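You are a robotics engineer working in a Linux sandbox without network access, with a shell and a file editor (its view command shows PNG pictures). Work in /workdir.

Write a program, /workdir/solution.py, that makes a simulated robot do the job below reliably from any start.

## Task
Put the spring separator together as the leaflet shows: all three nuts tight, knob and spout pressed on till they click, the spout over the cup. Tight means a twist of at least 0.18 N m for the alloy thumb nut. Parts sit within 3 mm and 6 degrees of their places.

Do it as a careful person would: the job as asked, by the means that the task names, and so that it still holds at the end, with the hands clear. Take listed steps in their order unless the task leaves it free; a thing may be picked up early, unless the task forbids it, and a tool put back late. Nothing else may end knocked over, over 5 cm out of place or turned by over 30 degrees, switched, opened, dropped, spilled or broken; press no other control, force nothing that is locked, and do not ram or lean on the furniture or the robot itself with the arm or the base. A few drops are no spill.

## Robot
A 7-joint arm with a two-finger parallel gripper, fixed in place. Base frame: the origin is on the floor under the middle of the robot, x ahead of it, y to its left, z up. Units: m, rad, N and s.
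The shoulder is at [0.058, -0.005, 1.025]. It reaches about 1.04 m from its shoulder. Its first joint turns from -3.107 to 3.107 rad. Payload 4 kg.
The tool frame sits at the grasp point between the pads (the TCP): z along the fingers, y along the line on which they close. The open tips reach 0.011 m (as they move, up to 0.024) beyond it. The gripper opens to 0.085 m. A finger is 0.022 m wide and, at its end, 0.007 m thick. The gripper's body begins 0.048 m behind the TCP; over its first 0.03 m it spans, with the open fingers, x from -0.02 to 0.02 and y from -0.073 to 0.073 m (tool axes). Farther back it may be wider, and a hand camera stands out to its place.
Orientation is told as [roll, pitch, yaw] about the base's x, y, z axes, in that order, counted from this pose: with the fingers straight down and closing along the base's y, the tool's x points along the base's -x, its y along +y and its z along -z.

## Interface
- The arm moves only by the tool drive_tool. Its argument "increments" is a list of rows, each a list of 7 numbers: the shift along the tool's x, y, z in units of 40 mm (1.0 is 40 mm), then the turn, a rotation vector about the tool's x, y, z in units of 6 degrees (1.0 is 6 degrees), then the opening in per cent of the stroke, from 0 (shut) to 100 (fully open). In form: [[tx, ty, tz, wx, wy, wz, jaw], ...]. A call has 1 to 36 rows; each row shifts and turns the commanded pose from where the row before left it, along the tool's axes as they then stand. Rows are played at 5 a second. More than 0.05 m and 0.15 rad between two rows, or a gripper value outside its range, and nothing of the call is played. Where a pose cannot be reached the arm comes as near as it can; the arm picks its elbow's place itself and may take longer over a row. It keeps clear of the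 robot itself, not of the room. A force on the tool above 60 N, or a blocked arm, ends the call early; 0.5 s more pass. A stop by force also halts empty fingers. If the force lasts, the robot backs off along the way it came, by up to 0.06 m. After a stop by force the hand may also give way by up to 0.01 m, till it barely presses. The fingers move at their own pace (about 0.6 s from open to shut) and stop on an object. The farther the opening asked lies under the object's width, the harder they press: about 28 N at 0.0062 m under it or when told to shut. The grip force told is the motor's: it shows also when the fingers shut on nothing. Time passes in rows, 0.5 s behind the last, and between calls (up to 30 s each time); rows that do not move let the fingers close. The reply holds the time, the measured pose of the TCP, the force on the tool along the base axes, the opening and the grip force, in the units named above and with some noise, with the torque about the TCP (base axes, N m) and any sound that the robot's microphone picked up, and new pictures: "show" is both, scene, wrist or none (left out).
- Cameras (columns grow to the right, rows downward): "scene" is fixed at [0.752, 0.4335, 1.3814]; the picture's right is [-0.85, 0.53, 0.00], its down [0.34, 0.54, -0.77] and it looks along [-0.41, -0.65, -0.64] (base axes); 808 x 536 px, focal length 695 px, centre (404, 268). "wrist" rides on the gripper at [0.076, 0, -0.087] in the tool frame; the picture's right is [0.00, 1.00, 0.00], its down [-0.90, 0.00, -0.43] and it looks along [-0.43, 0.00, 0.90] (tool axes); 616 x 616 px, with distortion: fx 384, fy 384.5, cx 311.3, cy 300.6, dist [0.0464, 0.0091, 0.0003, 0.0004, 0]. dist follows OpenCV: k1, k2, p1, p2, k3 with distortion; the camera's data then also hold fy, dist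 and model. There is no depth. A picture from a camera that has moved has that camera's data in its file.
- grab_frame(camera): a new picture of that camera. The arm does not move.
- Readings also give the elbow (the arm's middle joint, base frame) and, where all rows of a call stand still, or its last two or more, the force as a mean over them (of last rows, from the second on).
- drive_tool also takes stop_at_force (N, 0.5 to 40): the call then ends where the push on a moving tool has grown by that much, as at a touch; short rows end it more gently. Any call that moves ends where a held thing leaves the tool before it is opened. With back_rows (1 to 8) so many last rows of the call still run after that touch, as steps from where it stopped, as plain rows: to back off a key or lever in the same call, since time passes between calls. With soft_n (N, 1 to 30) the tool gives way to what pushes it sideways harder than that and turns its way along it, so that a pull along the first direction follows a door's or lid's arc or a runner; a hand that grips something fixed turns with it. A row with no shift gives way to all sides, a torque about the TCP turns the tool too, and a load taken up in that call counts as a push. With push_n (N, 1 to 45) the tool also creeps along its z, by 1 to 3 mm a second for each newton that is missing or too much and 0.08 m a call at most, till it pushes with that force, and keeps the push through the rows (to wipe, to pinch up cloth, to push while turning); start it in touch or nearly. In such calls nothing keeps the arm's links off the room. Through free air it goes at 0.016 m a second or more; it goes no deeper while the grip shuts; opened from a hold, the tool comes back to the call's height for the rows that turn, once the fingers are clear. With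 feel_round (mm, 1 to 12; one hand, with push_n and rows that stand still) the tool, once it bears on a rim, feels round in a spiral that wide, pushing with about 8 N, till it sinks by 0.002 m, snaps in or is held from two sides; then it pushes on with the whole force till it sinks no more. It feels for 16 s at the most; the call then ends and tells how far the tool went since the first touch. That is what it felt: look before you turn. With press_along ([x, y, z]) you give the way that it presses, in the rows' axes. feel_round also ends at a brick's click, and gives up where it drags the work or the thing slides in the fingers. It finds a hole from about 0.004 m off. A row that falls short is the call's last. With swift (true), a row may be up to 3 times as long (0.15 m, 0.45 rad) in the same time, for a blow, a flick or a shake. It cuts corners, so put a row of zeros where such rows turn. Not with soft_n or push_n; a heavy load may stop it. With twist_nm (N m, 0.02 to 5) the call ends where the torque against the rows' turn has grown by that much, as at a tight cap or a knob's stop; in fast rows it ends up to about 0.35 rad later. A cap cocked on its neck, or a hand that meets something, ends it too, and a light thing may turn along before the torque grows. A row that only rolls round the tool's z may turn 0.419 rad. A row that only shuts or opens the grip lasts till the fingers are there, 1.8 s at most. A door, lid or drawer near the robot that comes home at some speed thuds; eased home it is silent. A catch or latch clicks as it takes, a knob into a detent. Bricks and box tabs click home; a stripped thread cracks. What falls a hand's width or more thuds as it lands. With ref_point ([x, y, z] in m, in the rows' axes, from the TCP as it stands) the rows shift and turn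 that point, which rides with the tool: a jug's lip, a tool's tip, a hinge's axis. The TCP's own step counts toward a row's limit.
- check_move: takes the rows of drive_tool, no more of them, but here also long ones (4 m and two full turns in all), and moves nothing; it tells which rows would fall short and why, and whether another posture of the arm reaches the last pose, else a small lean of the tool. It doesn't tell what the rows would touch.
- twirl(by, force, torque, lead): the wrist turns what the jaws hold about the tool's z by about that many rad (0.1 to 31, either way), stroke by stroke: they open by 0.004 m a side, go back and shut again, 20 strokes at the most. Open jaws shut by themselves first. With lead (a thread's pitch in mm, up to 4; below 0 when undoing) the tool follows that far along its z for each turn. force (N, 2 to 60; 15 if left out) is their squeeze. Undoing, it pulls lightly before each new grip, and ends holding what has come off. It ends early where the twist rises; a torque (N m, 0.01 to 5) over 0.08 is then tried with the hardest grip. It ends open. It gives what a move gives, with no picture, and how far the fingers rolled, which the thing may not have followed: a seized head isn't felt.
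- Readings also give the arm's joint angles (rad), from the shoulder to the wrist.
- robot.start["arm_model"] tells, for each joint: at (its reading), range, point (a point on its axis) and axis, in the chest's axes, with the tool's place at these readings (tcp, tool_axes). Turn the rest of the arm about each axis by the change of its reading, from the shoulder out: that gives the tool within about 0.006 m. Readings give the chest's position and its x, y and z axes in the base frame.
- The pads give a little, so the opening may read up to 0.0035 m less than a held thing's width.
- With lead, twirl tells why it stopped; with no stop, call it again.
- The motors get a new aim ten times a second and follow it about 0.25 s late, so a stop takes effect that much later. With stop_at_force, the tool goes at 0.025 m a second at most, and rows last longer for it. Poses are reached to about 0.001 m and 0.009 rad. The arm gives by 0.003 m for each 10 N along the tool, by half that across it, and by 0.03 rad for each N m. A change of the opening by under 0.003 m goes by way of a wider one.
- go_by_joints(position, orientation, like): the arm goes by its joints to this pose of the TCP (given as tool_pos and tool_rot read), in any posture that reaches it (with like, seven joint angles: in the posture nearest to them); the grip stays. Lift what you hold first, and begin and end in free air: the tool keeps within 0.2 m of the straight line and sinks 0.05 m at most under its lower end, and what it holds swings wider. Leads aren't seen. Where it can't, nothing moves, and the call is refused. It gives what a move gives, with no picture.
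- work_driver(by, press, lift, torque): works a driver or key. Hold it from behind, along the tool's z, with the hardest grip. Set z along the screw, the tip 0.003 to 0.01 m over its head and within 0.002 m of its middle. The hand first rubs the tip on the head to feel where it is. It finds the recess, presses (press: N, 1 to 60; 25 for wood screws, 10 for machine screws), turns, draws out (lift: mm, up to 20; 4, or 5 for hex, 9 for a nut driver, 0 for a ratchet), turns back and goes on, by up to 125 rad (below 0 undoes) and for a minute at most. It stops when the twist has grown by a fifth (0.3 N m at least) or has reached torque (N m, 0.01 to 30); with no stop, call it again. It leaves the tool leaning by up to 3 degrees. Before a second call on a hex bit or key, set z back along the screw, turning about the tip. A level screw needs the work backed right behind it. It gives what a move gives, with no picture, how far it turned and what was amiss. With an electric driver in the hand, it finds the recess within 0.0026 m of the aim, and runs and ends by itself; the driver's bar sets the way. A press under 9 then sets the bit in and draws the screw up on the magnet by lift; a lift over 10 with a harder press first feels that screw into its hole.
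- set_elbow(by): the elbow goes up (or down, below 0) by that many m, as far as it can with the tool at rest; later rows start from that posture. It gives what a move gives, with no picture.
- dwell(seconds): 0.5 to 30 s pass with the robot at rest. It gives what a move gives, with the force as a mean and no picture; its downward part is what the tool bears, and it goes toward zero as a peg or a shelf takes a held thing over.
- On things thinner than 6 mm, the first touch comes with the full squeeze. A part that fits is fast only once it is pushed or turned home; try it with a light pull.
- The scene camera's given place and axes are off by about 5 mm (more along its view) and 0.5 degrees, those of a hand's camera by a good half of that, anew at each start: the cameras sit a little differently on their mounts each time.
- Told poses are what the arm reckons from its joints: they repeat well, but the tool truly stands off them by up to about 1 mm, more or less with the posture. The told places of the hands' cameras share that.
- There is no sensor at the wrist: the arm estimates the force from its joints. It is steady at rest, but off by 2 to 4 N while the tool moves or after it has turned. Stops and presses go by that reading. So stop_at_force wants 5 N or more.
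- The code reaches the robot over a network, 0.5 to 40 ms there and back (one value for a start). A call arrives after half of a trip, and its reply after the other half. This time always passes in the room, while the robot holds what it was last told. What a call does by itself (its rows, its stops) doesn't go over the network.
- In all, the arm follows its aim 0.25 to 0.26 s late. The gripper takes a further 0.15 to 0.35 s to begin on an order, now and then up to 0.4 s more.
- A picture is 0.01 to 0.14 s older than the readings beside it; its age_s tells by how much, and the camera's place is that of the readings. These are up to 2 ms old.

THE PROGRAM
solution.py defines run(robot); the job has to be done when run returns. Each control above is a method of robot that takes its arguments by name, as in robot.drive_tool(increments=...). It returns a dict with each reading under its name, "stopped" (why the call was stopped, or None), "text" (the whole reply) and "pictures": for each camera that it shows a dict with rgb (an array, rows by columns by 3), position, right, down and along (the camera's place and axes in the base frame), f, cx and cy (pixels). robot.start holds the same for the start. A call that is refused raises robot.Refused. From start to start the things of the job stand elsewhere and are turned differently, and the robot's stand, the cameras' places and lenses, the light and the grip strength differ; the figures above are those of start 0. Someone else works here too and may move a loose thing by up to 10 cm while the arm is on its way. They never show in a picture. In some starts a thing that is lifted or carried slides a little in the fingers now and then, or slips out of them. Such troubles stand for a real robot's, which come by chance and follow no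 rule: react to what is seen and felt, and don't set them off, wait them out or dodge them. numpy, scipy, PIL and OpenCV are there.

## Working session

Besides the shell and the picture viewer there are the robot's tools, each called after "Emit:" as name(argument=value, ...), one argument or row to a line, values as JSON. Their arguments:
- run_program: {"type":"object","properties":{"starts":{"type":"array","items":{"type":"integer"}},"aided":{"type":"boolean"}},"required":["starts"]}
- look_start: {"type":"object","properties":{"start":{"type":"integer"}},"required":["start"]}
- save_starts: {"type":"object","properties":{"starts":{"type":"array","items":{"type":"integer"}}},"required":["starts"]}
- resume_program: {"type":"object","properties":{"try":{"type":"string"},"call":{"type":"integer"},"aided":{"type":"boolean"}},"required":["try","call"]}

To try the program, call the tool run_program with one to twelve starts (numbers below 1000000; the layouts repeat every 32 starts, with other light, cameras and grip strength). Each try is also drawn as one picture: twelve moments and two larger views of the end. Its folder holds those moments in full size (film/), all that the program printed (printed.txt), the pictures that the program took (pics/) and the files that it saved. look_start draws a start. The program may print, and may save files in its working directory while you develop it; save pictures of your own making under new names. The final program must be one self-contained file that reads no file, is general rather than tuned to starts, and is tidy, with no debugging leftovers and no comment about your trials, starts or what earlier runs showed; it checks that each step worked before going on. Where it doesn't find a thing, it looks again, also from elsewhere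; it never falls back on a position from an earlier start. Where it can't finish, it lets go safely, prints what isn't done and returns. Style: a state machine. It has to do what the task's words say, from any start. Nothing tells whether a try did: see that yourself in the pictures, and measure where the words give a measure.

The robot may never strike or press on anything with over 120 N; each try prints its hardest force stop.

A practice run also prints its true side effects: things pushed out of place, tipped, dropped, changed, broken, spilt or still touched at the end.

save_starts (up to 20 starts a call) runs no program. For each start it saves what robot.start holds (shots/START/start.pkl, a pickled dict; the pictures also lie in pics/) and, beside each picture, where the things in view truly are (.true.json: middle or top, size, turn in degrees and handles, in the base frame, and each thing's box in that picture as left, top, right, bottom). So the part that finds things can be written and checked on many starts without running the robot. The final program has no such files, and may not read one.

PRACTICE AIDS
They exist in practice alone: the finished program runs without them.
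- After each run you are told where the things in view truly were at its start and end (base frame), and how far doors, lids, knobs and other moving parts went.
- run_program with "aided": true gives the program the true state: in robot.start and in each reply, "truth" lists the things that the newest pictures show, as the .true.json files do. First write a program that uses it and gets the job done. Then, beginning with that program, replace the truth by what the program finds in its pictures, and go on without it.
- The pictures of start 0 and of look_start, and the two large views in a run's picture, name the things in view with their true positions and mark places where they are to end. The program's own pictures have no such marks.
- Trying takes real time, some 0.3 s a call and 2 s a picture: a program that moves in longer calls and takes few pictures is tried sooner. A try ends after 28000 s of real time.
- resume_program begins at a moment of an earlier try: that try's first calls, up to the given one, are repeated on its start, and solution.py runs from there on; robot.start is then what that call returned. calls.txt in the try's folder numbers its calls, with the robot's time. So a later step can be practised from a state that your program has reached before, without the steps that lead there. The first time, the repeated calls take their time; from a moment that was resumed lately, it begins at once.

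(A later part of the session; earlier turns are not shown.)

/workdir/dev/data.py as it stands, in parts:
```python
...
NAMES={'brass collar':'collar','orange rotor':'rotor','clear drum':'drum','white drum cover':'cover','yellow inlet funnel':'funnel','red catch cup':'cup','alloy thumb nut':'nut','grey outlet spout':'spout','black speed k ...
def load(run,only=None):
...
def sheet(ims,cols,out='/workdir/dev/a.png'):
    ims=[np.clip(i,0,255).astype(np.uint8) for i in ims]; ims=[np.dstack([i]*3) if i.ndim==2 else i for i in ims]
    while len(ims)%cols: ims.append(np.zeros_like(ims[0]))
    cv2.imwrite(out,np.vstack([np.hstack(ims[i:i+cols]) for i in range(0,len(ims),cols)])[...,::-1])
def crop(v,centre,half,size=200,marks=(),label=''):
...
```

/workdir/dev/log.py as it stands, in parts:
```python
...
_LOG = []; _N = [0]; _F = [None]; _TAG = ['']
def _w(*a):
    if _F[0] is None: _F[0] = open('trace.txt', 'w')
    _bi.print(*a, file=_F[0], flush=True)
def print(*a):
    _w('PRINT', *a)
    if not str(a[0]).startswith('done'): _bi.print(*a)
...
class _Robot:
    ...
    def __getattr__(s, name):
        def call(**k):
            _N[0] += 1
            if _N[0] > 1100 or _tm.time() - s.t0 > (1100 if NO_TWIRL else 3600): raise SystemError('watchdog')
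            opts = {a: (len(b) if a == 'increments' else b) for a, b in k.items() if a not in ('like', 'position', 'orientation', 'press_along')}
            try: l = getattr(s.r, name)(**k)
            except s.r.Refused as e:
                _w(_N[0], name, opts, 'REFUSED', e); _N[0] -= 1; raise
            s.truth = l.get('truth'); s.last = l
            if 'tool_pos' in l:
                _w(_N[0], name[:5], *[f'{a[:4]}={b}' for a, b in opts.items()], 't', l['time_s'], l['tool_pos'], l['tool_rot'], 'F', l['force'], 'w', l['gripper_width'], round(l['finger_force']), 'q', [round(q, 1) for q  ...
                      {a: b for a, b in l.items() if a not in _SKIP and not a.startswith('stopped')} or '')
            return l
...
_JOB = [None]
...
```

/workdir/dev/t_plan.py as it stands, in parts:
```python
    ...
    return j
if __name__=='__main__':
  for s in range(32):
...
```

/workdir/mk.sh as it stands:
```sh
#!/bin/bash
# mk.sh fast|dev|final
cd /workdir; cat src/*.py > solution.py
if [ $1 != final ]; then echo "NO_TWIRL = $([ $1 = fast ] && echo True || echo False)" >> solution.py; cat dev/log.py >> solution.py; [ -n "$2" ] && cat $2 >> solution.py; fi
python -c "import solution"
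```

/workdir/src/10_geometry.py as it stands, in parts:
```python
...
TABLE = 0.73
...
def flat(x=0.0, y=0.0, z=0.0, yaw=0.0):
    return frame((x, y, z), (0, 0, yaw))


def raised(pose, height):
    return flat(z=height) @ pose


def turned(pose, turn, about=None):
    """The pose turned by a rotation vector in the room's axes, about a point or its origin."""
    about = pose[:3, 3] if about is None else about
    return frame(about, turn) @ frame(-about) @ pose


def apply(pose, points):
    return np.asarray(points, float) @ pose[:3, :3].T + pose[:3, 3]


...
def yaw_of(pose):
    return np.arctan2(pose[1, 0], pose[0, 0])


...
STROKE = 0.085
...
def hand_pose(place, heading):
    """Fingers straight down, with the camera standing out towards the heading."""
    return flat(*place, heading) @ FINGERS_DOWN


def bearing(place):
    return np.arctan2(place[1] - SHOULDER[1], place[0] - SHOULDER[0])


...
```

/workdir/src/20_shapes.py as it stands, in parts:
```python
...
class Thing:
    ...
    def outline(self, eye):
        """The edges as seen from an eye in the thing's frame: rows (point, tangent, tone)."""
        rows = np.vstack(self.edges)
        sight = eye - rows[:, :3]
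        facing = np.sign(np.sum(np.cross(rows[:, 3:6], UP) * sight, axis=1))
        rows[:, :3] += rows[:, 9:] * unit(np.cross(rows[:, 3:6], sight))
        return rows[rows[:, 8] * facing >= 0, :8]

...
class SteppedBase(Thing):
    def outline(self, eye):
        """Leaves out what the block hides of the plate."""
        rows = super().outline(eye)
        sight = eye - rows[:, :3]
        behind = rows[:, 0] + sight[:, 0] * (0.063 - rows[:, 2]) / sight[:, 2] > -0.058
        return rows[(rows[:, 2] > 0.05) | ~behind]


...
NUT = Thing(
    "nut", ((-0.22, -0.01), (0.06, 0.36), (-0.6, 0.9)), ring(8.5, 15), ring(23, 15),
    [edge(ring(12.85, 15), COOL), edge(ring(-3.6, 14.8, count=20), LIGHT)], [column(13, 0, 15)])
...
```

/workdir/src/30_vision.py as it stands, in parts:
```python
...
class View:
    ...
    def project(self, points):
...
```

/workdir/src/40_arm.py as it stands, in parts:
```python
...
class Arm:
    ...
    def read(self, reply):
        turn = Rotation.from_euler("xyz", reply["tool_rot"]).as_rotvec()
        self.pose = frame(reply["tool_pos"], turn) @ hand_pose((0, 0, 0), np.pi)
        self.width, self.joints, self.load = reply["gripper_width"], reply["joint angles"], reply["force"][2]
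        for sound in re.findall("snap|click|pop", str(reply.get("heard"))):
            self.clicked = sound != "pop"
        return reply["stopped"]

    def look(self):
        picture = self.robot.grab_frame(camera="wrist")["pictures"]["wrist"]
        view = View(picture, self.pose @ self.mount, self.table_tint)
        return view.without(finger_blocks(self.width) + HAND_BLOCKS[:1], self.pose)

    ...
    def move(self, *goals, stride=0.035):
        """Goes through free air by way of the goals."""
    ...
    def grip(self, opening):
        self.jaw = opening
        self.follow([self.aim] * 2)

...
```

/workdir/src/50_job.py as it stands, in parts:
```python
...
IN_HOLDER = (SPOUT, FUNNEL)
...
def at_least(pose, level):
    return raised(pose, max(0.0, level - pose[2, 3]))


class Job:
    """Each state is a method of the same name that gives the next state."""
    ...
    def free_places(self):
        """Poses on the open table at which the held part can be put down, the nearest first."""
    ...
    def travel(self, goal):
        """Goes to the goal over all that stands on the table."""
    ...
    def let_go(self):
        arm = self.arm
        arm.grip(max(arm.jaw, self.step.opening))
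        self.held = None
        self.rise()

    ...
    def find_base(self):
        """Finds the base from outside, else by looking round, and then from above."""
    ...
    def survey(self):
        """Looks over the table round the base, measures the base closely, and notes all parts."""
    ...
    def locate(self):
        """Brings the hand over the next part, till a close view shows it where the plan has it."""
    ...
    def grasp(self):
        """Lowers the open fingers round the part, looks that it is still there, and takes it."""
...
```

```bash
cd /workdir; cat > dev/t14.py <<'E'
exec(open('/workdir/dev/data.py').read())
ims=[]
for run,idx in (('014_start34',(70,71)),('014_start44',(53,54))):
    for v in load('/workdir/runs/'+run,lambda i,l:i in idx):
        p=v.log['part']; o=v.outline(NUT,p); px=v.project(apply(p,o[:,:3]))
        ims.append(crop(v,p[:3,3]+(0,0,0.01),0.035,400,[(px,(255,0,0))],run+str(v.i)))
        ims.append(cv2.resize(v.rgb,(400,400)))
sheet(ims,4)
E
python dev/t14.py
```

```text
(no output)
```

View /workdir/dev/a.png

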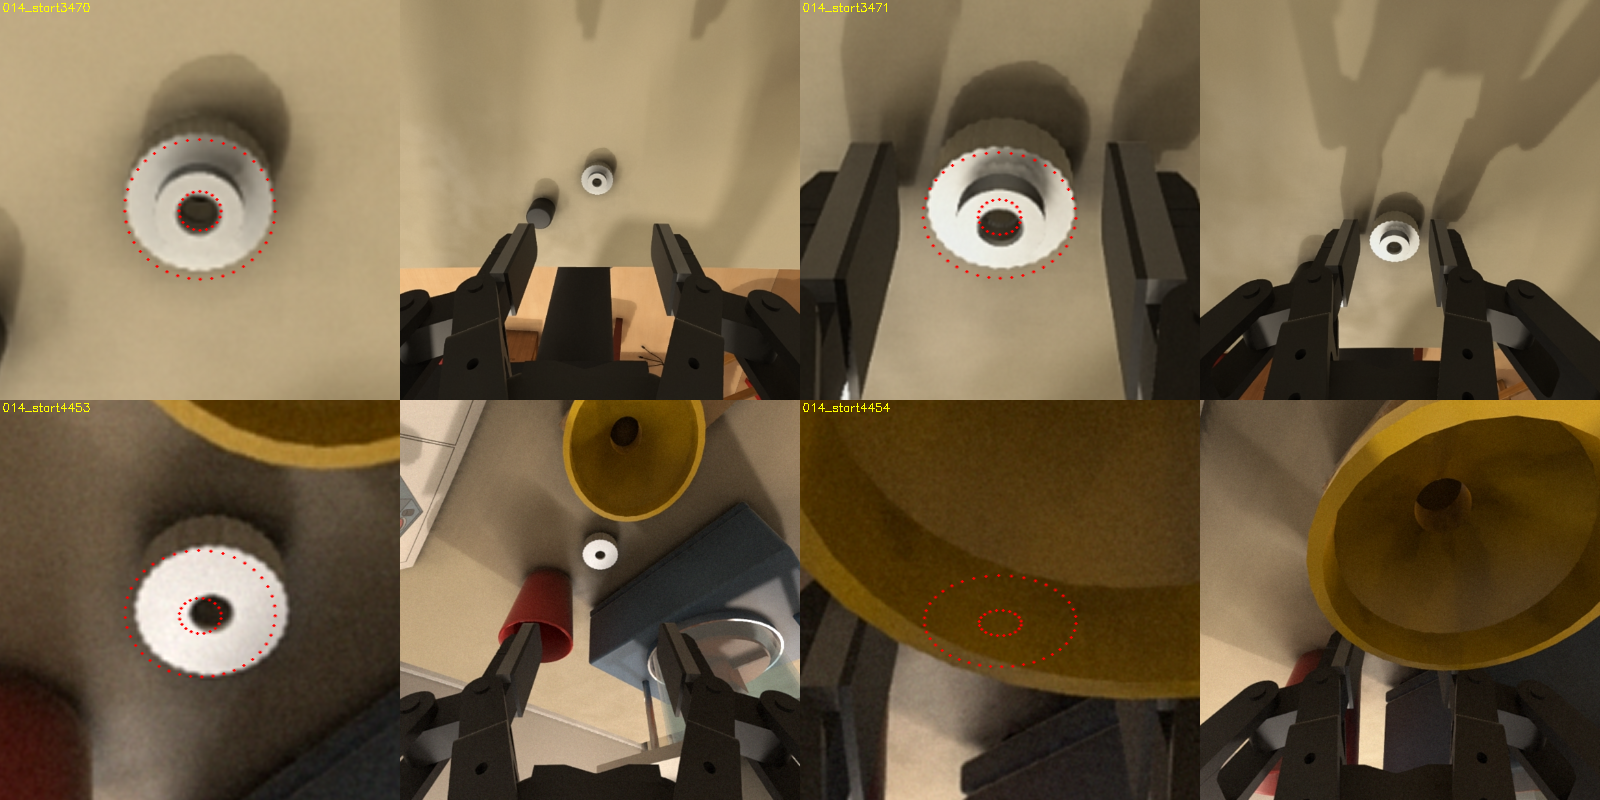

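```bash
cd /workdir; for d in runs/01[0-4]_*; do n=$(grep -c "PRINT done" $d/trace.txt 2>/dev/null); e=$(awk '/^==/{s=$2" "$3" "$6} /left the tool/{print s" call "$1";"}' $d/trace.txt 2>/dev/null | tr '\n' ' '); echo "$(basename $d) steps $n $e"; done; ls runs/014_start26; cat runs/014_start26/printed.txt | tail -20; grep -h "LOOK" runs/014_start26/trace.txt | grep -v "tilt 0" | cut -c1-200 | head
```

```text
010_start0 steps 0 
010_start10 steps 0 
010_start15 steps 0 
010_start16 steps 0 
010_start18 steps 0 
010_start23 steps 0 
010_start5 steps 0 
010_start8 steps 0 
011_start1 steps 2 
011_start16 steps 8 
011_start3 steps 8 
012_start0 steps 11 
012_start1 steps 11 
012_start12 steps 0 
012_start13 steps 9 
012_start18 steps 11 
012_start22 steps 11 
012_start26 steps 9 
012_start29 steps 11 
012_start30 steps 11 
012_start4 steps 11 
012_start7 steps 11 
012_start9 steps 11 
013_start12 steps 2 
013_start13 steps 6 
013_start26 steps 6 grasp nut spindle call 86; 
013_start30 steps 6 
013_start33 steps 6 
013_start34 steps 6 grasp cover posts call 137; 
013_start37 steps 6 
013_start38 steps 6 
013_start39 steps 6 
013_start40 steps 6 
013_start42 steps 6 
013_start44 steps 2 
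014_start12 steps 2 carry nut spindle call 86; 
014_start13 steps 12 
014_start26 steps 12 carry nut right call 306; 
014_start30 steps 12 
014_start34 steps 6 carry cover posts call 169; carry nut left call 236; 
014_start44 steps 6 
014_start50 steps 12 
014_start61 steps 1 carry rotor spindle call 58; 
calls.txt
film
film.png
pics
printed.txt
solution.py
trace.txt
views.pkl
insert: the drum does not go into its place
grasp: the drum is not between the fingers
carry: the nut is not in the fingers
inspect: the nut is not on its seat
The separator is put together.
4 LOOK 0 real 10
6 LOOK 1 real 17
8 LOOK 2 real 20
10 LOOK 3 real 23
12 LOOK 4 real 27
15 LOOK 5 real 32
17 LOOK 6 real 35
19 LOOK 7 real 38
21 LOOK 8 real 40
61 LOOK 15 real 145 [0.548, -0.209, 0.854] yaw -135.0 tilt 1 z [0.843, 0.864] in tool [-0.8 -0.1 29.2]
```

```bash
cd /workdir; python - <<'E'
import pickle
L=pickle.load(open('runs/014_start34/views.pkl','rb'))
for t in L[70]['truth']: print(t)
for t in L[1]['truth']: print(t)
E
grep -n "set_down drum" -A32 runs/014_start26/trace.txt | cut -c1-220 | head -5; grep -n "insert drum" -A24 runs/014_start26/trace.txt | cut -c1-250 | head -30
```

```text
{'name': 'brass collar', 'centre': [0.685, 0.191, 0.797], 'size': [0.024, 0.024, 0.01], 'yaw': 61.0, 'tilt': 0, 'foot_top_z': [0.792, 0.802]}
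{'name': 'orange rotor', 'centre': [0.684, 0.191, 0.812], 'size': [0.07, 0.07, 0.02], 'yaw': -180.0, 'tilt': 0, 'foot_top_z': [0.802, 0.822]}
{'name': 'clear drum', 'centre': [0.686, 0.191, 0.824], 'size': [0.084, 0.084, 0.065], 'yaw': -5.0, 'tilt': 0, 'foot_top_z': [0.792, 0.857]}
{'name': 'white drum cover', 'centre': [0.685, 0.19, 0.869], 'size': [0.146, 0.09, 0.024], 'yaw': -90.0, 'tilt': 0, 'foot_top_z': [0.857, 0.881]}
{'name': 'yellow inlet funnel', 'centre': [0.789, 0.047, 0.761], 'size': [0.056, 0.056, 0.05], 'yaw': 93.0, 'tilt': 0, 'foot_top_z': [0.736, 0.786]}
{'name': 'red catch cup', 'centre': [0.776, 0.324, 0.761], 'size': [0.052, 0.051, 0.062], 'yaw': -174.0, 'tilt': 0, 'foot_top_z': [0.73, 0.792]}
{'name': 'alloy thumb nut', 'centre': [0.685, 0.25, 0.871], 'size': [0.026, 0.026, 0.015], 'yaw': 95.0, 'tilt': 0, 'foot_top_z': [0.864, 0.879]}
{'name': 'alloy thumb nut', 'centre': [0.494, -0.054, 0.737], 'size': [0.026, 0.026, 0.015], 'yaw': -6.0, 'tilt': 180, 'foot_top_z': [0.73, 0.745]}
{'name': 'alloy thumb nut', 'centre': [0.685, 0.19, 0.83], 'size': [0.026, 0.026, 0.015], 'yaw': -30.0, 'tilt': 0, 'foot_top_z': [0.822, 0.837]}
{'name': 'grey outlet spout', 'centre': [0.795, -0.064, 0.765], 'size': [0.021, 0.097, 0.057], 'yaw': 3.0, 'tilt': 0, 'foot_top_z': [0.736, 0.793]}
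{'name': 'black speed knob', 'centre': [0.463, -0.005, 0.739], 'size': [0.022, 0.022, 0.018], 'yaw': -16.0, 'tilt': 0, 'foot_top_z': [0.73, 0.748]}
{'name': 'blue separator base', 'centre': [0.647, 0.19, 0.803], 'size': [0.15, 0.185, 0.146], 'yaw': -90.0, 'tilt': 0, 'foot_top_z': [0.73, 0.876]}
{'name': 'funnel and spout holder', 'centre': [0.792, -0.023, 0.739], 'size': [0.184, 0.052, 0.019], 'yaw': -87.0, 'tilt': 0, 'foot_top_z': [0.73, 0.748]}
{'name': 'brass collar', 'centre': [0.662, 0.385, 0.735], 'size': [0.024, 0.024, 0.01], 'yaw': 74.0, 'tilt': 0, 'foot_top_z': [0.73, 0.74]}
{'name': 'orange rotor', 'centre': [0.459, 0.343, 0.74], 'size': [0.07, 0.07, 0.02], 'yaw': 168.0, 'tilt': 0, 'foot_top_z': [0.73, 0.75]}
{'name': 'clear drum', 'centre': [0.558, 0.384, 0.762], 'size': [0.084, 0.084, 0.065], 'yaw': -1.0, 'tilt': 0, 'foot_top_z': [0.73, 0.795]}
{'name': 'white drum cover', 'centre': [0.648, -0.15, 0.742], 'size': [0.146, 0.09, 0.024], 'yaw': 166.0, 'tilt': 0, 'foot_top_z': [0.73, 0.754]}
{'name': 'yellow inlet funnel', 'centre': [0.789, 0.047, 0.761], 'size': [0.056, 0.056, 0.05], 'yaw': 93.0, 'tilt': 0, 'foot_top_z': [0.736, 0.786]}
{'name': 'red catch cup', 'centre': [0.776, 0.324, 0.761], 'size': [0.052, 0.051, 0.062], 'yaw': -174.0, 'tilt': 0, 'foot_top_z': [0.73, 0.792]}
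{'name': 'alloy thumb nut', 'centre': [0.49, 0.056, 0.737], 'size': [0.026, 0.026, 0.015], 'yaw': -140.0, 'tilt': 0, 'foot_top_z': [0.73, 0.745]}
{'name': 'alloy thumb nut', 'centre': [0.614, 0.053, 0.737], 'size': [0.026, 0.026, 0.015], 'yaw': -96.0, 'tilt': 0, 'foot_top_z': [0.73, 0.745]}
{'name': 'alloy thumb nut', 'centre': [0.636, 0.304, 0.737], 'size': [0.026, 0.026, 0.015], 'yaw': 14.0, 'tilt': 0, 'foot_top_z': [0.73, 0.745]}
{'name': 'grey outlet spout', 'centre': [0.795, -0.064, 0.765], 'size': [0.021, 0.097, 0.057], 'yaw': 3.0, 'tilt': 0, 'foot_top_z': [0.736, 0.793]}
{'name': 'black speed knob', 'centre': [0.463, -0.005, 0.739], 'size': [0.022, 0.022, 0.018], 'yaw': -16.0, 'tilt': 0, 'foot_top_z': [0.73, 0.748]}
{'name': 'blue separator base', 'centre': [0.647, 0.19, 0.803], 'size': [0.15, 0.185, 0.146], 'yaw': -90.0, 'tilt': 0, 'foot_top_z': [0.73, 0.876]}
194:== set_down drum in its ring call 143
195-144 drive incr=4 t 448.2 [0.5478, -0.1653, 1.0009] [0.0, 0.021, -3.131] F [-1.0, -0.4, -0.2] w 0.0036 30 q [-0.3, -0.0, 0.0, 0.3] <[-1.1 39.7 40.9] tilt 1>  
196-145 drive incr=10 t 450.7 [0.5093, 0.1136, 1.0015] [-0.005, -0.003, -2.873] F [-0.1, -1.7, 0.5] w 0.0036 31 q [0.1, -0.2, 0.1, -0.0] <[-0.8 40.  40.3] tilt 2>  
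197-146 drive incr=3 t 451.8 [0.5084, 0.114, 0.9518] [-0.003, -0.003, -2.873] F [-0.1, -2.4, 0.6] w 0.0036 31 q [0.1, -0.1, 0.1, -0.0] <[-0.7 39.3 40.7] tilt 2>  
198-147 LOOK 29 real 625 [0.518, 0.076, 0.911] yaw -18.0 tilt 2 z [0.876, 0.946] in tool [-0.7 39.3 40.7]
168:== insert drum in its ring call 124
169-125 drive incr=11 stop=6 t 380.9 [0.5474, -0.1694, 0.8702] [-0.002, 0.003, -3.138] F [0.0, -0.3, 1.1] w 0.0036 30 q [-0.3, -0.0, 0.0, 0.3] <[ 0.3 39.7 41.1] tilt 0>  
170-126 drive incr=6 stop=6 t 382.9 [0.547, -0.169, 0.8655] [0.0, 0.002, -3.138] F [0.2, 0.6, -1.5] w 0.0036 30 q [-0.3, -0.0, 0.0, 0.3] <[-0.2 40.  40.5] tilt 0> stopped in row 6: TOUCH 
171-127 LOOK 25 real 515 [0.547, -0.209, 0.825] yaw -33.0 tilt 0 z [0.792, 0.857] in tool [-0.2 40.  40.5]
172-   FIT follow_part drum q 0.45 d(tool) [-0.01 -0.15  1.56] deg [-0.   -0.01 -0.  ]
173-128 drive incr=6 push=8 feel=2 t 400.4 [0.5466, -0.1693, 0.8653] [0.002, 0.012, -3.138] F [3.6, 0.7, 3.4] w 0.0036 30 q [-0.3, -0.0, 0.0, 0.3] <[-0.2 39.6 40.4] tilt 0>  {'the tool went since the first touch': [-0.0007, -0.0003, -0.0001]}
174-129 drive incr=2 t 401.3 [0.5463, -0.1687, 0.8655] [0.003, 0.012, -3.135] F [3.2, 0.8, 3.4] w 0.0036 31 q [-0.3, -0.0, 0.0, 0.3] <[-0.1 40.2 40.6] tilt 0>  
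175-130 drive incr=2 t 402.2 [0.5462, -0.1686, 0.8655] [0.004, 0.014, -3.133] F [3.7, 0.3, 1.8] w 0.0036 31 q [-0.3, -0.0, 0.0, 0.3] <[-0.1 39.2 40.7] tilt 1>  
176-131 drive incr=3 stop=6 t 403.4 [0.5464, -0.1687, 0.8655] [0.004, 0.012, -3.133] F [0.7, -1.5, 0.7] w 0.0036 31 q [-0.3, -0.0, 0.0, 0.3] <[-0.2 40.1 40.7] tilt 0> stopped in row 3: TOUCH 
177-132 LOOK 26 real 555 [0.547, -0.209, 0.825] yaw -33.0 tilt 0 z [0.792, 0.858] in tool [-0.2 40.1 40.7]
178-   FIT follow_part drum q 0.36 d(tool) [-0.37 -0.    1.32] deg [ 0.   -0.42 -0.  ]
179-133 drive incr=6 push=8 feel=3 t 420.9 [0.5461, -0.17, 0.8656] [0.0, 0.02, -3.127] F [3.4, 4.1, 5.7] w 0.0036 30 q [-0.4, -0.0, 0.0, 0.4] <[-0.5 39.  40.6] tilt 0>  {'the tool went since the first touch': [-0.0004, -0.001, 0.0001]}
180-134 drive incr=2 t 421.9 [0.5459, -0.1699, 0.8656] [0.0, 0.02, -3.126] F [4.1, 3.5, 4.0] w 0.0036 31 q [-0.4, -0.0, 0.0, 0.4] <[-0.3 39.1 40.6] tilt 0>  
181-135 drive incr=2 t 422.8 [0.5456, -0.1701, 0.8659] [-0.002, 0.023, -3.126] F [4.5, 2.5, 0.2] w 0.0036 30 q [-0.4, -0.0, 0.0, 0.4] <[-0.1 39.  40.8] tilt 1>  
182-136 drive incr=3 stop=6 t 424.0 [0.5459, -0.1697, 0.8656] [0.002, 0.019, -3.124] F [0.4, 0.7, 0.8] w 0.0036 31 q [-0.4, -0.0, 0.0, 0.4] <[-0.4 39.2 40.7] tilt 0> stopped in row 3: TOUCH 
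183-137 LOOK 27 real 589 [0.547, -0.209, 0.825] yaw -32.0 tilt 0 z [0.792, 0.857] in tool [-0.4 39.2 40.7]
184-   FIT follow_part drum q 0.34 d(tool) [-0.3  -0.03  0.04] deg [ 0.   -0.34  0.  ]
185-138 drive incr=6 push=8 feel=4 t 441.5 [0.5472, -0.1669, 0.865] [0.012, 0.028, -3.131] F [-0.6, -0.7, 7.5] w 0.0036 31 q [-0.3, -0.0, 0.0, 0.3] <[-0.7 39.6 39.5] tilt 2>  {'the tool went since the first touch': [0.0008, 0.0027, -0.0003]}
186-139 drive incr=2 t 442.4 [0.5472, -0.1672, 0.865] [0.008, 0.028, -3.133] F [-1.5, -1.7, 3.7] w 0.0036 30 q [-0.3, -0.0, 0.0, 0.3] <[-0.7 39.5 40.3] tilt 1>  
187-140 drive incr=2 t 443.3 [0.5471, -0.1672, 0.865] [0.008, 0.03, -3.131] F [1.2, -1.9, 1.5] w 0.0036 31 q [-0.3, -0.0, 0.0, 0.3] <[-0.7 39.5 40.3] tilt 1>  
188-141 drive incr=3 stop=6 t 444.5 [0.5471, -0.1671, 0.865] [0.012, 0.026, -3.131] F [0.2, -2.8, 0.5] w 0.0036 31 q [-0.3, -0.0, 0.0, 0.3] <[-0.5 39.4 39.5] tilt 2> stopped in row 3: TOUCH 
189-142 LOOK 28 real 618 [0.548, -0.207, 0.826] yaw -33.0 tilt 2 z [0.792, 0.859] in tool [-0.5 39.4 39.5]
190-   FIT follow_part drum q 0.31 d(tool) [ 0.05  0.52 -0.03] deg [0.   0.05 0.  ]
191-PRINT insert: the drum does not go into its place
192-== recover drum in its ring call 142
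--
269:== insert drum in its ring call 205
270-206 drive incr=11 stop=6 t 548.5 [0.5483, -0.1688, 0.8706] [0.002, -0.007, -3.14] F [0.2, 1.9, 0.2] w 0.004 31 q [-0.6, -0.5, 0.4, 0.1] <[-1.1 40.1 35.7] tilt 0>  
271-207 drive incr=1 t 549.2 [0.5482, -0.1688, 0.8705] [0.002, -0.007, -3.14] F [1.2, 2.1, 0.3] w 0.004 31 q [-0.6, -0.5, 0.4, 0.1] <[-1.  40.1 36.6] tilt 0>  
272-208 drive incr=6 stop=6 t 550.9 [0.549, -0.1688, 0.8607] [0.002, -0.005, -3.14] F [0.9, -3.0, 0.0] w 0.004 31 q [-0.6, -0.5, 0.4, 0.0] <[-0.9 40.1 35.8] tilt 0>  
```

```bash
cd /workdir; cat > dev/x_drop.py <<'E'

def _truth(job, name, near):
    job.robot.grab_frame(camera='scene'); a = job.robot.truth or []
    job.arm.look(); a = a + (job.robot.truth or [])
    ts = [t for t in a if t['name'].split()[-1] == name]
    others = [p for t, p in job.loose if t.name == name]
    ts = [t for t in ts if all(norm(np.array(t['centre'][:2]) - p[:2, 3]) > 0.005 for p in others + job.gone)]
    return min(ts, key=lambda t: norm(np.array(t['centre'][:2]) - near[:2])) if ts else None
def run(robot):
    job = _JOB[0] = Job(_Robot(robot)); arm = job.arm; job.gone = []
    rng = np.random.default_rng(int(abs(robot.start['tool_pos'][1]) * 1e5))
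    job.find_base(); job.survey()
    while job.todo:
        step = job.step
        if step.fetched:
            for h in (0.08, 0.2):
                try:
                    job.locate(); job.grasp()
                except Trouble as e:
                    _w('TROUBLE', e); job.let_go(); break
                start = job.part[:3, 3].copy()
                try:
                    up = turned(raised(arm.aim, h - 0.03), np.r_[rng.normal(0, 0.06, 2), 0])
                    if step.thing in IN_HOLDER:
                        place = next(job.free_places()); job.travel(raised(place @ inv(job.held), h)); start = place[:3, 3]
                    else: arm.move(up)
                    arm.grip(step.opening); job.held = None; arm.jaw = STROKE
                    arm.move(at_least(arm.aim, TABLE + 0.25))
                    t = _truth(job, step.thing.name, start)
                    _w('DROP', step.thing.name, h, t and (round(1000 * norm(np.array(t['centre'][:2]) - start[:2])), 'tilt', t['tilt'], 'foot', t['foot_top_z'][0]))
                    if t is None: break
                    c = np.array(t['centre'])
                    if t['tilt'] > 3 or t['foot_top_z'][0] > 0.733:
                        _TAG[0] = 'odd ' + step.thing.name
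                        for tw in (-1.8, 0, 1.8):
                            job.travel(hand_pose((c[0], c[1], TABLE + (0.19 if norm(c[:2] - job.base[:2, 3]) < 0.2 else 0.11)), bearing(c) + tw)); arm.look(); _LOG[-1]['odd'] = t
                        _pk.dump(_LOG, open('views.pkl', 'wb'))
                        job.gone.append(flat(*c)); break
                    if h < 0.1: job.loose.append((step.thing, flat(c[0], c[1], TABLE, yaw_of(job.part))))
                    else: job.gone.append(flat(*c))
                except Trouble as e:
                    _w('TROUBLE', e); job.let_go(); break
        job.todo.pop(0)
E
sed -i 's/(1100 if NO_TWIRL else 3600)/(1500 if NO_TWIRL else 3900)/' dev/log.py; ./mk.sh fast dev/x_drop.py
```

```text
(no output)
```

Emit:
run_program(
  starts=[0,3,5,7,10,15,18,22],
  aided=true,
)

```text
start 0: the program ran to its end; ended at 289 s after 214 calls; force stops 0; side effects: sep nut0 on the floor; picture: runs/015_start0/film.png
truly, at the start (base frame, m): brass collar middle [0.393, -0.021, 0.735], turned 81.0 degrees; orange rotor middle [0.51, 0.029, 0.74], turned -111.0 degrees; clear drum middle [0.587, -0.05, 0.762], turned 49.0 degrees; white drum cover middle [0.245, -0.378, 0.742], turned 45.0 degrees; yellow inlet funnel middle [0.484, -0.4, 0.761], turned 32.0 degrees; red catch cup middle [0.677, -0.145, 0.761], turned 79.0 degrees; alloy thumb nut middle [0.37, -0.137, 0.737], turned 55.0 degrees; alloy thumb nut middle [0.367, -0.217, 0.737], turned 74.0 degrees; alloy thumb nut middle [0.224, -0.171, 0.737], turned -50.0 degrees; grey outlet spout middle [0.39, -0.459, 0.765], turned -58.0 degrees; black speed knob middle [0.322, -0.268, 0.739], turned 121.0 degrees
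truly, at the end (base frame, m): brass collar middle [0.431, 0.004, 0.735], turned 167.0 degrees; orange rotor middle [0.503, 0.035, 0.74], turned -111.0 degrees; clear drum middle [0.601, 0.046, 0.762], turned 49.0 degrees; white drum cover middle [0.237, -0.373, 0.742], turned 52.0 degrees; yellow inlet funnel middle [0.484, -0.4, 0.761], turned 32.0 degrees; red catch cup middle [0.677, -0.145, 0.761], turned 79.0 degrees; alloy thumb nut middle [0.104, -0.309, 0.737], turned 80.0 degrees; alloy thumb nut middle [0.224, -0.171, 0.737], turned -50.0 degrees; grey outlet spout middle [0.39, -0.459, 0.765], turned -58.0 degrees; black speed knob middle [0.322, -0.268, 0.739], turned 121.0 degrees; blue separator base middle [0.521, -0.182, 0.803], turned -135.0 degrees; funnel and spout holder middle [0.425, -0.438, 0.739], turned -148.0 degrees

start 3: the program ran to its end; ended at 486 s after 344 calls; force stops 0; side effects: sep drum on the floor; picture: runs/015_start3/film.png
truly, at the start (base frame, m): brass collar middle [0.432, 0.278, 0.735], turned -25.0 degrees; orange rotor middle [0.478, 0.407, 0.74], turned -173.0 degrees; clear drum middle [0.608, 0.402, 0.762], turned -116.0 degrees; white drum cover middle [0.634, 0.007, 0.742], turned 80.0 degrees; yellow inlet funnel middle [0.736, 0.095, 0.761], turned 90.0 degrees; red catch cup middle [0.77, 0.429, 0.761], turned -129.0 degrees; alloy thumb nut middle [0.749, 0.179, 0.737], turned 112.0 degrees; alloy thumb nut middle [0.491, 0.004, 0.737], turned 44.0 degrees; alloy thumb nut middle [0.41, 0.101, 0.737], turned 33.0 degrees; grey outlet spout middle [0.737, -0.016, 0.765], turned 0.0 degrees; black speed knob middle [0.475, -0.073, 0.739], turned 50.0 degrees
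truly, at the end (base frame, m): brass collar middle [0.424, 0.276, 0.735], turned -86.0 degrees; orange rotor middle [0.484, 0.407, 0.74], turned -175.0 degrees; white drum cover middle [0.624, 0.007, 0.742], turned 76.0 degrees; yellow inlet funnel middle [0.531, 0.133, 0.755], turned -74.0 degrees; red catch cup middle [0.841, 0.462, 0.753], turned -70.0 degrees; alloy thumb nut middle [0.753, 0.242, 0.737], turned -49.0 degrees; alloy thumb nut middle [0.42, 0.17, 0.737], turned -93.0 degrees; alloy thumb nut middle [0.41, 0.101, 0.737], turned 33.0 degrees; grey outlet spout middle [0.6, -0.07, 0.744], turned 70.0 degrees; black speed knob middle [0.446, -0.137, 0.741], turned -141.0 degrees; blue separator base middle [0.598, 0.24, 0.803], turned -90.0 degrees; funnel and spout holder middle [0.737, 0.025, 0.739], turned -90.0 degrees; spring separator leaflet middle [0.938, 0.146, 0.863], turned -77.0 degrees

start 5: the program ran to its end; ended at 468 s after 347 calls; force stops 0; side effects: sep nut1 on the floor; picture: runs/015_start5/film.png
truly, at the start (base frame, m): brass collar middle [0.346, 0.298, 0.735], turned -97.0 degrees; orange rotor middle [0.447, 0.471, 0.74], turned 42.0 degrees; clear drum middle [0.601, 0.482, 0.762], turned 105.0 degrees; white drum cover middle [0.547, -0.103, 0.742], turned 135.0 degrees; yellow inlet funnel middle [0.686, 0.147, 0.761], turned 89.0 degrees; red catch cup middle [0.672, 0.298, 0.761], turned 140.0 degrees; alloy thumb nut middle [0.346, 0.121, 0.737], turned -76.0 degrees; alloy thumb nut middle [0.493, 0.367, 0.737], turned 162.0 degrees; alloy thumb nut middle [0.335, -0.093, 0.737], turned 21.0 degrees; grey outlet spout middle [0.685, 0.036, 0.765], turned -1.0 degrees; black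 speed knob middle [0.367, 0.204, 0.739], turned -93.0 degrees; funnel and spout holder middle [0.686, 0.077, 0.739], turned -91.0 degrees; blue separator base middle [0.497, 0.24, 0.803], turned -90.0 degrees
truly, at the end (base frame, m): brass collar middle [0.341, 0.293, 0.735], turned 108.0 degrees; orange rotor middle [0.448, 0.485, 0.74], turned 41.0 degrees; clear drum middle [0.608, 0.488, 0.762], turned 109.0 degrees; white drum cover middle [0.549, -0.108, 0.742], turned 131.0 degrees; yellow inlet funnel middle [0.574, 0.08, 0.755], turned 92.0 degrees; red catch cup middle [0.678, 0.206, 0.753], turned 52.0 degrees; alloy thumb nut middle [0.343, 0.122, 0.737], turned -97.0 degrees; alloy thumb nut middle [0.976, 0.517, 0.013], turned -30.0 degrees; alloy thumb nut middle [0.336, -0.088, 0.737], turned 30.0 degrees; grey outlet spout middle [0.424, 0.017, 0.753], turned -85.0 degrees; black speed knob middle [0.408, 0.116, 0.741], turned -155.0 degrees; funnel and spout holder middle [0.685, 0.077, 0.739], turned -91.0 degrees; blue separator base middle [0.497, 0.24, 0.803], turned -90.0 degrees; spring separator leaflet middle [0.846, 0.257, 0.863], turned -90.0 degrees

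start 7: the program crashed; ended at 358 s after 257 calls; force stops 0; side effects: none; picture: runs/015_start7/film.png
truly, at the start (base frame, m): brass collar middle [0.558, 0.092, 0.735], turned -39.0 degrees; orange rotor middle [0.475, 0.437, 0.74], turned -80.0 degrees; clear drum middle [0.602, 0.418, 0.762], turned -120.0 degrees; white drum cover middle [0.54, -0.081, 0.742], turned -138.0 degrees; yellow inlet funnel middle [0.75, 0.108, 0.761], turned 91.0 degrees; red catch cup middle [0.818, 0.469, 0.761], turned -99.0 degrees; alloy thumb nut middle [0.673, 0.082, 0.737], turned -126.0 degrees; alloy thumb nut middle [0.499, 0.153, 0.737], turned 4.0 degrees; alloy thumb nut middle [0.477, 0.04, 0.737], turned 150.0 degrees; grey outlet spout middle [0.751, -0.003, 0.765], turned 1.0 degrees; black speed knob middle [0.46, 0.28, 0.739], turned 170.0 degrees; funnel and spout holder middle [0.75, 0.038, 0.739], turned -89.0 degrees; blue separator base middle [0.647, 0.24, 0.803], turned -90.0 degrees
truly, at the end (base frame, m): brass collar middle [0.584, 0.12, 0.735], turned -132.0 degrees; orange rotor middle [0.469, 0.434, 0.74], turned -89.0 degrees; clear drum middle [0.579, 0.453, 0.762], turned -113.0 degrees; white drum cover middle [0.561, -0.105, 0.742], turned -154.0 degrees; yellow inlet funnel middle [0.75, 0.108, 0.761], turned 91.0 degrees; alloy thumb nut middle [0.676, 0.116, 0.737], turned 32.0 degrees; alloy thumb nut middle [0.48, 0.211, 0.743], turned 23.0 degrees; alloy thumb nut middle [0.577, -0.026, 0.737], turned 120.0 degrees; black speed knob middle [0.46, 0.28, 0.739], turned 170.0 degrees; blue separator base middle [0.647, 0.24, 0.803], turned -90.0 degrees; spring separator leaflet middle [0.987, 0.144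, 0.863], turned -103.0 degrees
Traceback (most recent call last):
  File "solution.py", line 1438, in run
    job.travel(hand_pose((c[0], c[1], TABLE + (0.19 if norm(c[:2] - job.base[:2, 3]) < 0.2 else 0.11)), bearing(c) + tw)); arm.look(); _LOG[-1]['odd'] = t
    ~~~~~~~~~~^^^^^^^^^^^^^^^^^^^^^^^^^^^^^^^^^^^^^^^^^^^^^^^^^^^^^^^^^^^^^^^^^^^^^^^^^^^^^^^^^^^^^^^^^^^^^^^^^^^^^^^^^^^
  File "solution.py", line 1031, in travel
    arm.move(at_least(goal, level))
    ~~~~~~~~^^^^^^^^^^^^^^^^^^^^^^^
  File "solution.py", line 680, in move
    stop = self.follow(poses + poses[-1:])
  File "solution.py", line 649, in follow
    stop = self.read(self.robot.drive_tool(increments=rows, **options))
                     ~~~~~~~~~~~~~~~~~~~~~^^^^^^^^^^^^^^^^^^^^^^^^^^^^
  File "solution.py", line 1356, in call
    try: l = getattr(s.r, name)(**k)
             ~~~~~~~~~~~~~~~~~~^^^^^
Refused: row 18 steps farther than a row can; nothing moved

start 10: the program ran to its end; ended at 476 s after 356 calls; force stops 0; side effects: sep drum on the floor; picture: runs/015_start10/film.png
truly, at the start (base frame, m): brass collar middle [0.472, 0.24, 0.735], turned 13.0 degrees; orange rotor middle [0.438, 0.387, 0.74], turned -10.0 degrees; clear drum middle [0.604, 0.43, 0.762], turned 164.0 degrees; white drum cover middle [0.609, -0.032, 0.742], turned -82.0 degrees; yellow inlet funnel middle [0.744, 0.08, 0.761], turned 89.0 degrees; red catch cup middle [0.76, 0.275, 0.761], turned -90.0 degrees; alloy thumb nut middle [0.487, -0.026, 0.737], turned 5.0 degrees; alloy thumb nut middle [0.744, 0.151, 0.737], turned 105.0 degrees; alloy thumb nut middle [0.467, 0.168, 0.737], turned 151.0 degrees; grey outlet spout middle [0.742, -0.031, 0.765], turned -1.0 degrees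; black speed knob middle [0.535, 0.107, 0.739], turned -59.0 degrees; funnel and spout holder middle [0.743, 0.01, 0.739], turned -91.0 degrees; blue separator base middle [0.597, 0.24, 0.803], turned -90.0 degrees
truly, at the end (base frame, m): brass collar middle [0.473, 0.239, 0.735], turned -30.0 degrees; orange rotor middle [0.429, 0.321, 0.74], turned -14.0 degrees; white drum cover middle [0.626, -0.035, 0.742], turned -92.0 degrees; yellow inlet funnel middle [0.514, 0.06, 0.755], turned 98.0 degrees; red catch cup middle [0.778, 0.163, 0.753], turned -143.0 degrees; alloy thumb nut middle [0.494, -0.057, 0.737], turned 30.0 degrees; alloy thumb nut middle [0.646, 0.142, 0.737], turned 106.0 degrees; alloy thumb nut middle [0.459, 0.206, 0.737], turned -125.0 degrees; grey outlet spout middle [0.563, -0.192, 0.74], turned 56.0 degrees; black speed knob middle [0.557, 0.011, 0.741], turned -4.0 degrees; blue separator base middle [0.597, 0.24, 0.803], turned -90.0 degrees; funnel and spout holder middle [0.743, 0.01, 0.739], turned -91.0 degrees

start 15: the program crashed; ended at 268 s after 182 calls; force stops 0; side effects: sep nut2 on the floor; picture: runs/015_start15/film.png
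truly, at the start (base frame, m): brass collar middle [0.481, 0.226, 0.735], turned 150.0 degrees; orange rotor middle [0.575, 0.418, 0.74], turned 137.0 degrees; clear drum middle [0.747, 0.341, 0.762], turned 94.0 degrees; white drum cover middle [0.611, 0.01, 0.742], turned -98.0 degrees; yellow inlet funnel middle [0.776, 0.003, 0.761], turned 89.0 degrees; red catch cup middle [0.83, 0.164, 0.761], turned 73.0 degrees; alloy thumb nut middle [0.693, -0.177, 0.737], turned -130.0 degrees; alloy thumb nut middle [0.494, 0.044, 0.737], turned -20.0 degrees; alloy thumb nut middle [0.455, 0.376, 0.737], turned 92.0 degrees; grey outlet spout middle [0.774, -0.108, 0.765], turned -1.0 degrees; black speed knob middle [0.635, -0.153, 0.739], turned -99.0 degrees; blue separator base middle [0.647, 0.19, 0.803], turned -90.0 degrees; funnel and spout holder middle [0.775, -0.067, 0.739], turned -91.0 degrees
truly, at the end (base frame, m): brass collar middle [0.51, 0.246, 0.735], turned 1.0 degrees; orange rotor middle [0.578, 0.419, 0.74], turned 133.0 degrees; clear drum middle [0.731, 0.373, 0.762], turned 85.0 degrees; white drum cover middle [0.627, 0.015, 0.742], turned -101.0 degrees; red catch cup middle [0.83, 0.164, 0.761], turned 73.0 degrees; alloy thumb nut middle [0.464, 0.159, 0.737], turned 48.0 degrees; alloy thumb nut middle [0.267, 1.609, 0.013], turned 7.0 degrees
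Traceback (most recent call last):
  File "solution.py", line 1438, in run
    job.travel(hand_pose((c[0], c[1], TABLE + (0.19 if norm(c[:2] - job.base[:2, 3]) < 0.2 else 0.11)), bearing(c) + tw)); arm.look(); _LOG[-1]['odd'] = t
    ~~~~~~~~~~^^^^^^^^^^^^^^^^^^^^^^^^^^^^^^^^^^^^^^^^^^^^^^^^^^^^^^^^^^^^^^^^^^^^^^^^^^^^^^^^^^^^^^^^^^^^^^^^^^^^^^^^^^^
  File "solution.py", line 1031, in travel
    arm.move(at_least(goal, level))
    ~~~~~~~~^^^^^^^^^^^^^^^^^^^^^^^
  File "solution.py", line 680, in move
    stop = self.follow(poses + poses[-1:])
  File "solution.py", line 649, in follow
    stop = self.read(self.robot.drive_tool(increments=rows, **options))
                     ~~~~~~~~~~~~~~~~~~~~~^^^^^^^^^^^^^^^^^^^^^^^^^^^^
  File "solution.py", line 1356, in call
    try: l = getattr(s.r, name)(**k)
             ~~~~~~~~~~~~~~~~~~^^^^^
Refused: row 14 steps farther than a row can; nothing moved

start 18: the program ran to its end; ended at 512 s after 353 calls; force stops 0; side effects: none; picture: runs/015_start18/film.png
truly, at the start (base frame, m): brass collar middle [0.452, 0.104, 0.735], turned -74.0 degrees; orange rotor middle [0.389, 0.412, 0.74], turned -42.0 degrees; clear drum middle [0.485, 0.507, 0.762], turned 140.0 degrees; white drum cover middle [0.675, 0.125, 0.742], turned 133.0 degrees; yellow inlet funnel middle [0.743, 0.232, 0.761], turned 168.0 degrees; red catch cup middle [0.361, 0.293, 0.761], turned 101.0 degrees; alloy thumb nut middle [0.8, 0.081, 0.737], turned 106.0 degrees; alloy thumb nut middle [0.528, 0.047, 0.737], turned 8.0 degrees; alloy thumb nut middle [0.611, 0.418, 0.737], turned 67.0 degrees; grey outlet spout middle [0.852, 0.209, 0.765], turned 78.0 degrees; black speed knob middle [0.5, 0.132, 0.739], turned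 134.0 degrees
truly, at the end (base frame, m): brass collar middle [0.48, 0.105, 0.741], turned -78.0 degrees; orange rotor middle [0.384, 0.41, 0.74], turned -43.0 degrees; clear drum middle [0.534, 0.424, 0.762], turned 142.0 degrees; white drum cover middle [0.663, 0.113, 0.742], turned 125.0 degrees; yellow inlet funnel middle [0.705, 0.041, 0.752], turned 61.0 degrees; red catch cup middle [0.315, 0.25, 0.753], turned 131.0 degrees; alloy thumb nut middle [0.68, 0.109, 0.743], turned 43.0 degrees; grey outlet spout middle [0.762, -0.045, 0.74], turned 11.0 degrees; black speed knob middle [0.508, 0.15, 0.741], turned 122.0 degrees; funnel and spout holder middle [0.812, 0.217, 0.739], turned -12.0 degrees; blue separator base middle [0.571, 0.274, 0.803], turned -45.0 degrees

start 22: the program ran to its end; ended at 483 s after 343 calls; force stops 0; side effects: sep nut0 on the floor; picture: runs/015_start22/film.png
truly, at the start (base frame, m): brass collar middle [0.773, 0.404, 0.735], turned 170.0 degrees; orange rotor middle [0.556, 0.435, 0.74], turned 162.0 degrees; clear drum middle [0.414, 0.421, 0.762], turned -15.0 degrees; white drum cover middle [0.493, -0.002, 0.742], turned 122.0 degrees; yellow inlet funnel middle [0.715, 0.114, 0.761], turned 98.0 degrees; red catch cup middle [0.743, 0.216, 0.761], turned -27.0 degrees; alloy thumb nut middle [0.435, 0.155, 0.737], turned 52.0 degrees; alloy thumb nut middle [0.629, 0.017, 0.737], turned -99.0 degrees; alloy thumb nut middle [0.426, 0.242, 0.737], turned -175.0 degrees; grey outlet spout middle [0.73, 0.004, 0.765], turned 8.0 degrees; black speed knob middle [0.426, 0.289, 0.739], turned 23.0 degrees; blue separator base middle [0.597, 0.24, 0.803], turned -90.0 degrees
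truly, at the end (base frame, m): brass collar middle [0.824, 0.435, 0.735], turned -112.0 degrees; orange rotor middle [0.549, 0.435, 0.74], turned 131.0 degrees; clear drum middle [0.374, 0.438, 0.762], turned -19.0 degrees; white drum cover middle [0.484, -0.009, 0.742], turned 119.0 degrees; yellow inlet funnel middle [0.568, 0.068, 0.749], turned 92.0 degrees; red catch cup middle [0.762, 0.3, 0.753], turned 130.0 degrees; alloy thumb nut middle [0.618, 0.06, 0.737], turned 131.0 degrees; alloy thumb nut middle [0.518, 0.192, 0.749], turned -51.0 degrees; grey outlet spout middle [0.522, -0.234, 0.74], turned 48.0 degrees; black speed knob middle [0.407, 0.31, 0.741], turned 79.0 degrees; blue separator base middle [0.597, 0.24, 0.803], turned -90.0 degrees; funnel and spout holder middle [0.725, 0.044, 0.739], turned -82.0 degrees; spring separator leaflet middle [0.932, 0.205, 0.863], turned -81.0 degrees
```

```bash
cd /workdir; grep -h "^DROP" runs/015_*/trace.txt | sed "s/[(),']//g; s/tilt /t/; s/ foot 0.73$//; s/ foot /f/" | awk '{k=$2" "$3; a[k]=a[k]" | "$4" "$5} END{for(k in a) print k, a[k]}' | sort; grep -h TROUBLE runs/015_*/trace.txt | sort | uniq -c
```

```text
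collar 0.08  | 2 t0 | 1 t0 | 35 t180 | 28 t90f0.725 | 54 t0 | 9 t180 | 3 t0 | 34 t0
collar 0.2  | 44 t0 | 1 t0 | 5 t180 | 17 t0
cover 0.08  | 3 t0 | 8 t0 | 7 t0 | 3 t0 | 0 t0 | 5 t0 | 3 t0 | 7 t0
cover 0.2  | 7 t0 | 11 t0 | 10 t0 | 14 t0 | 11 t0 | 5 t0 | 3 t0 | 27 t0
cup 0.08  | 110 t85f0.725 | 63 t85f0.715 | 87 t85f0.715 | 78 t85f0.715 | 90 t85f0.72 | 295 t85f-0.015
drum 0.08  | 43 t0 | 9 t0 | 9 t0 | 57 t0 | 23 t0 | 88 t0 | 17 t0 | 8 t0
drum 0.2  | 59 t0 | 175 t90f-0.017 | 45 t0 | 40 t0 | 64 t0 | 453 t90f-0.017 | 19 t0 | 48 t0
funnel 0.08  | 1 t0 | 41 t56f0.705 | 28 t65f0.703 | 73 t180 | 1 t0
knob 0.08  | 98 t86f0.726 | 20 t88f0.726 | 28 t86f0.726 | 62 t86f0.726 | 97 t88f0.726
nut 0.08  | 0 t0 | 56 t0f0.0 | 2 t0 | 39 t180 | 33 t0 | 118 t180 | 1247 t90f-0.001 | 136 t180 | 68 t0 | 124 t180f0.736 | 105 t180f0.742 | 328 t90f-0.004 | 45 t180 | 60 t0 | 88 t180 | 402 t90f-0.005 | 2 t0 | 5 t0 | 109 t0 | 143 t180 | 52 t0
nut 0.2  | 278 t180 | 99 t180 | 2 t0 | 339 t180 | 126 t0 | 1 t0 | 1 t0 | 61 t90f0.728 | 153 t0
rotor 0.08  | 2 t0 | 9 t0 | 3 t0 | 6 t0 | 2 t0 | 3 t0 | 4 t0 | 4 t0
rotor 0.2  | 8 t0 | 3 t0 | 3 t0 | 6 t0 | 8 t0 | 10 t0 | 2 t0
spout 0.08  | 16 t93f0.728 | 33 t93f0.728 | 104 t93f0.728 | 74 t94f0.725 | 11 t9f0.717
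      1 TROUBLE the collar is not in the fingers
      1 TROUBLE the cup is not to be seen
      1 TROUBLE the funnel is not to be seen
      2 TROUBLE the funnel is not where it was
      1 TROUBLE the knob is not to be seen
      1 TROUBLE the nut is not between the fingers
      1 TROUBLE the nut is not to be seen
      1 TROUBLE the nut is not where it was
      1 TROUBLE the rotor is not between the fingers
      1 TROUBLE the spout is not to be seen
```

```bash
cd /workdir; cat > dev/t15.py <<'E'
exec(open('/workdir/dev/data.py').read())
D=[]
for run in sorted(glob.glob('/workdir/runs/015_*')):
    vs=load(run,lambda i,l:'odd' in l and l['odd']['centre'][2]>0.7)
    for k in range(0,len(vs)-2,3): D.append((run.split('_')[-1],NAMES[vs[k].log['odd']['name']],vs[k:k+3]))
D.sort(key=lambda d:d[1])
if __name__=='__main__':
    ims=[]
    for r,n,vs in D:
        if n in sys.argv[1:]:
            for v in vs:
                t=min([t for t in v.truth if NAMES.get(t['name'])==n] or [v.log['odd']],key=lambda t:norm(np.subtract(t['centre'],v.log['odd']['centre'])))
                ims.append(crop(v,t['centre'],max(t['size'])*0.85,170,label=f"{r} {t['tilt']} {norm(np.subtract(t['centre'],v.log['odd']['centre']))*1000:.0f}"))
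    sheet(ims,9)
E
python dev/t15.py collar knob nut
```

```text
(no output)
```

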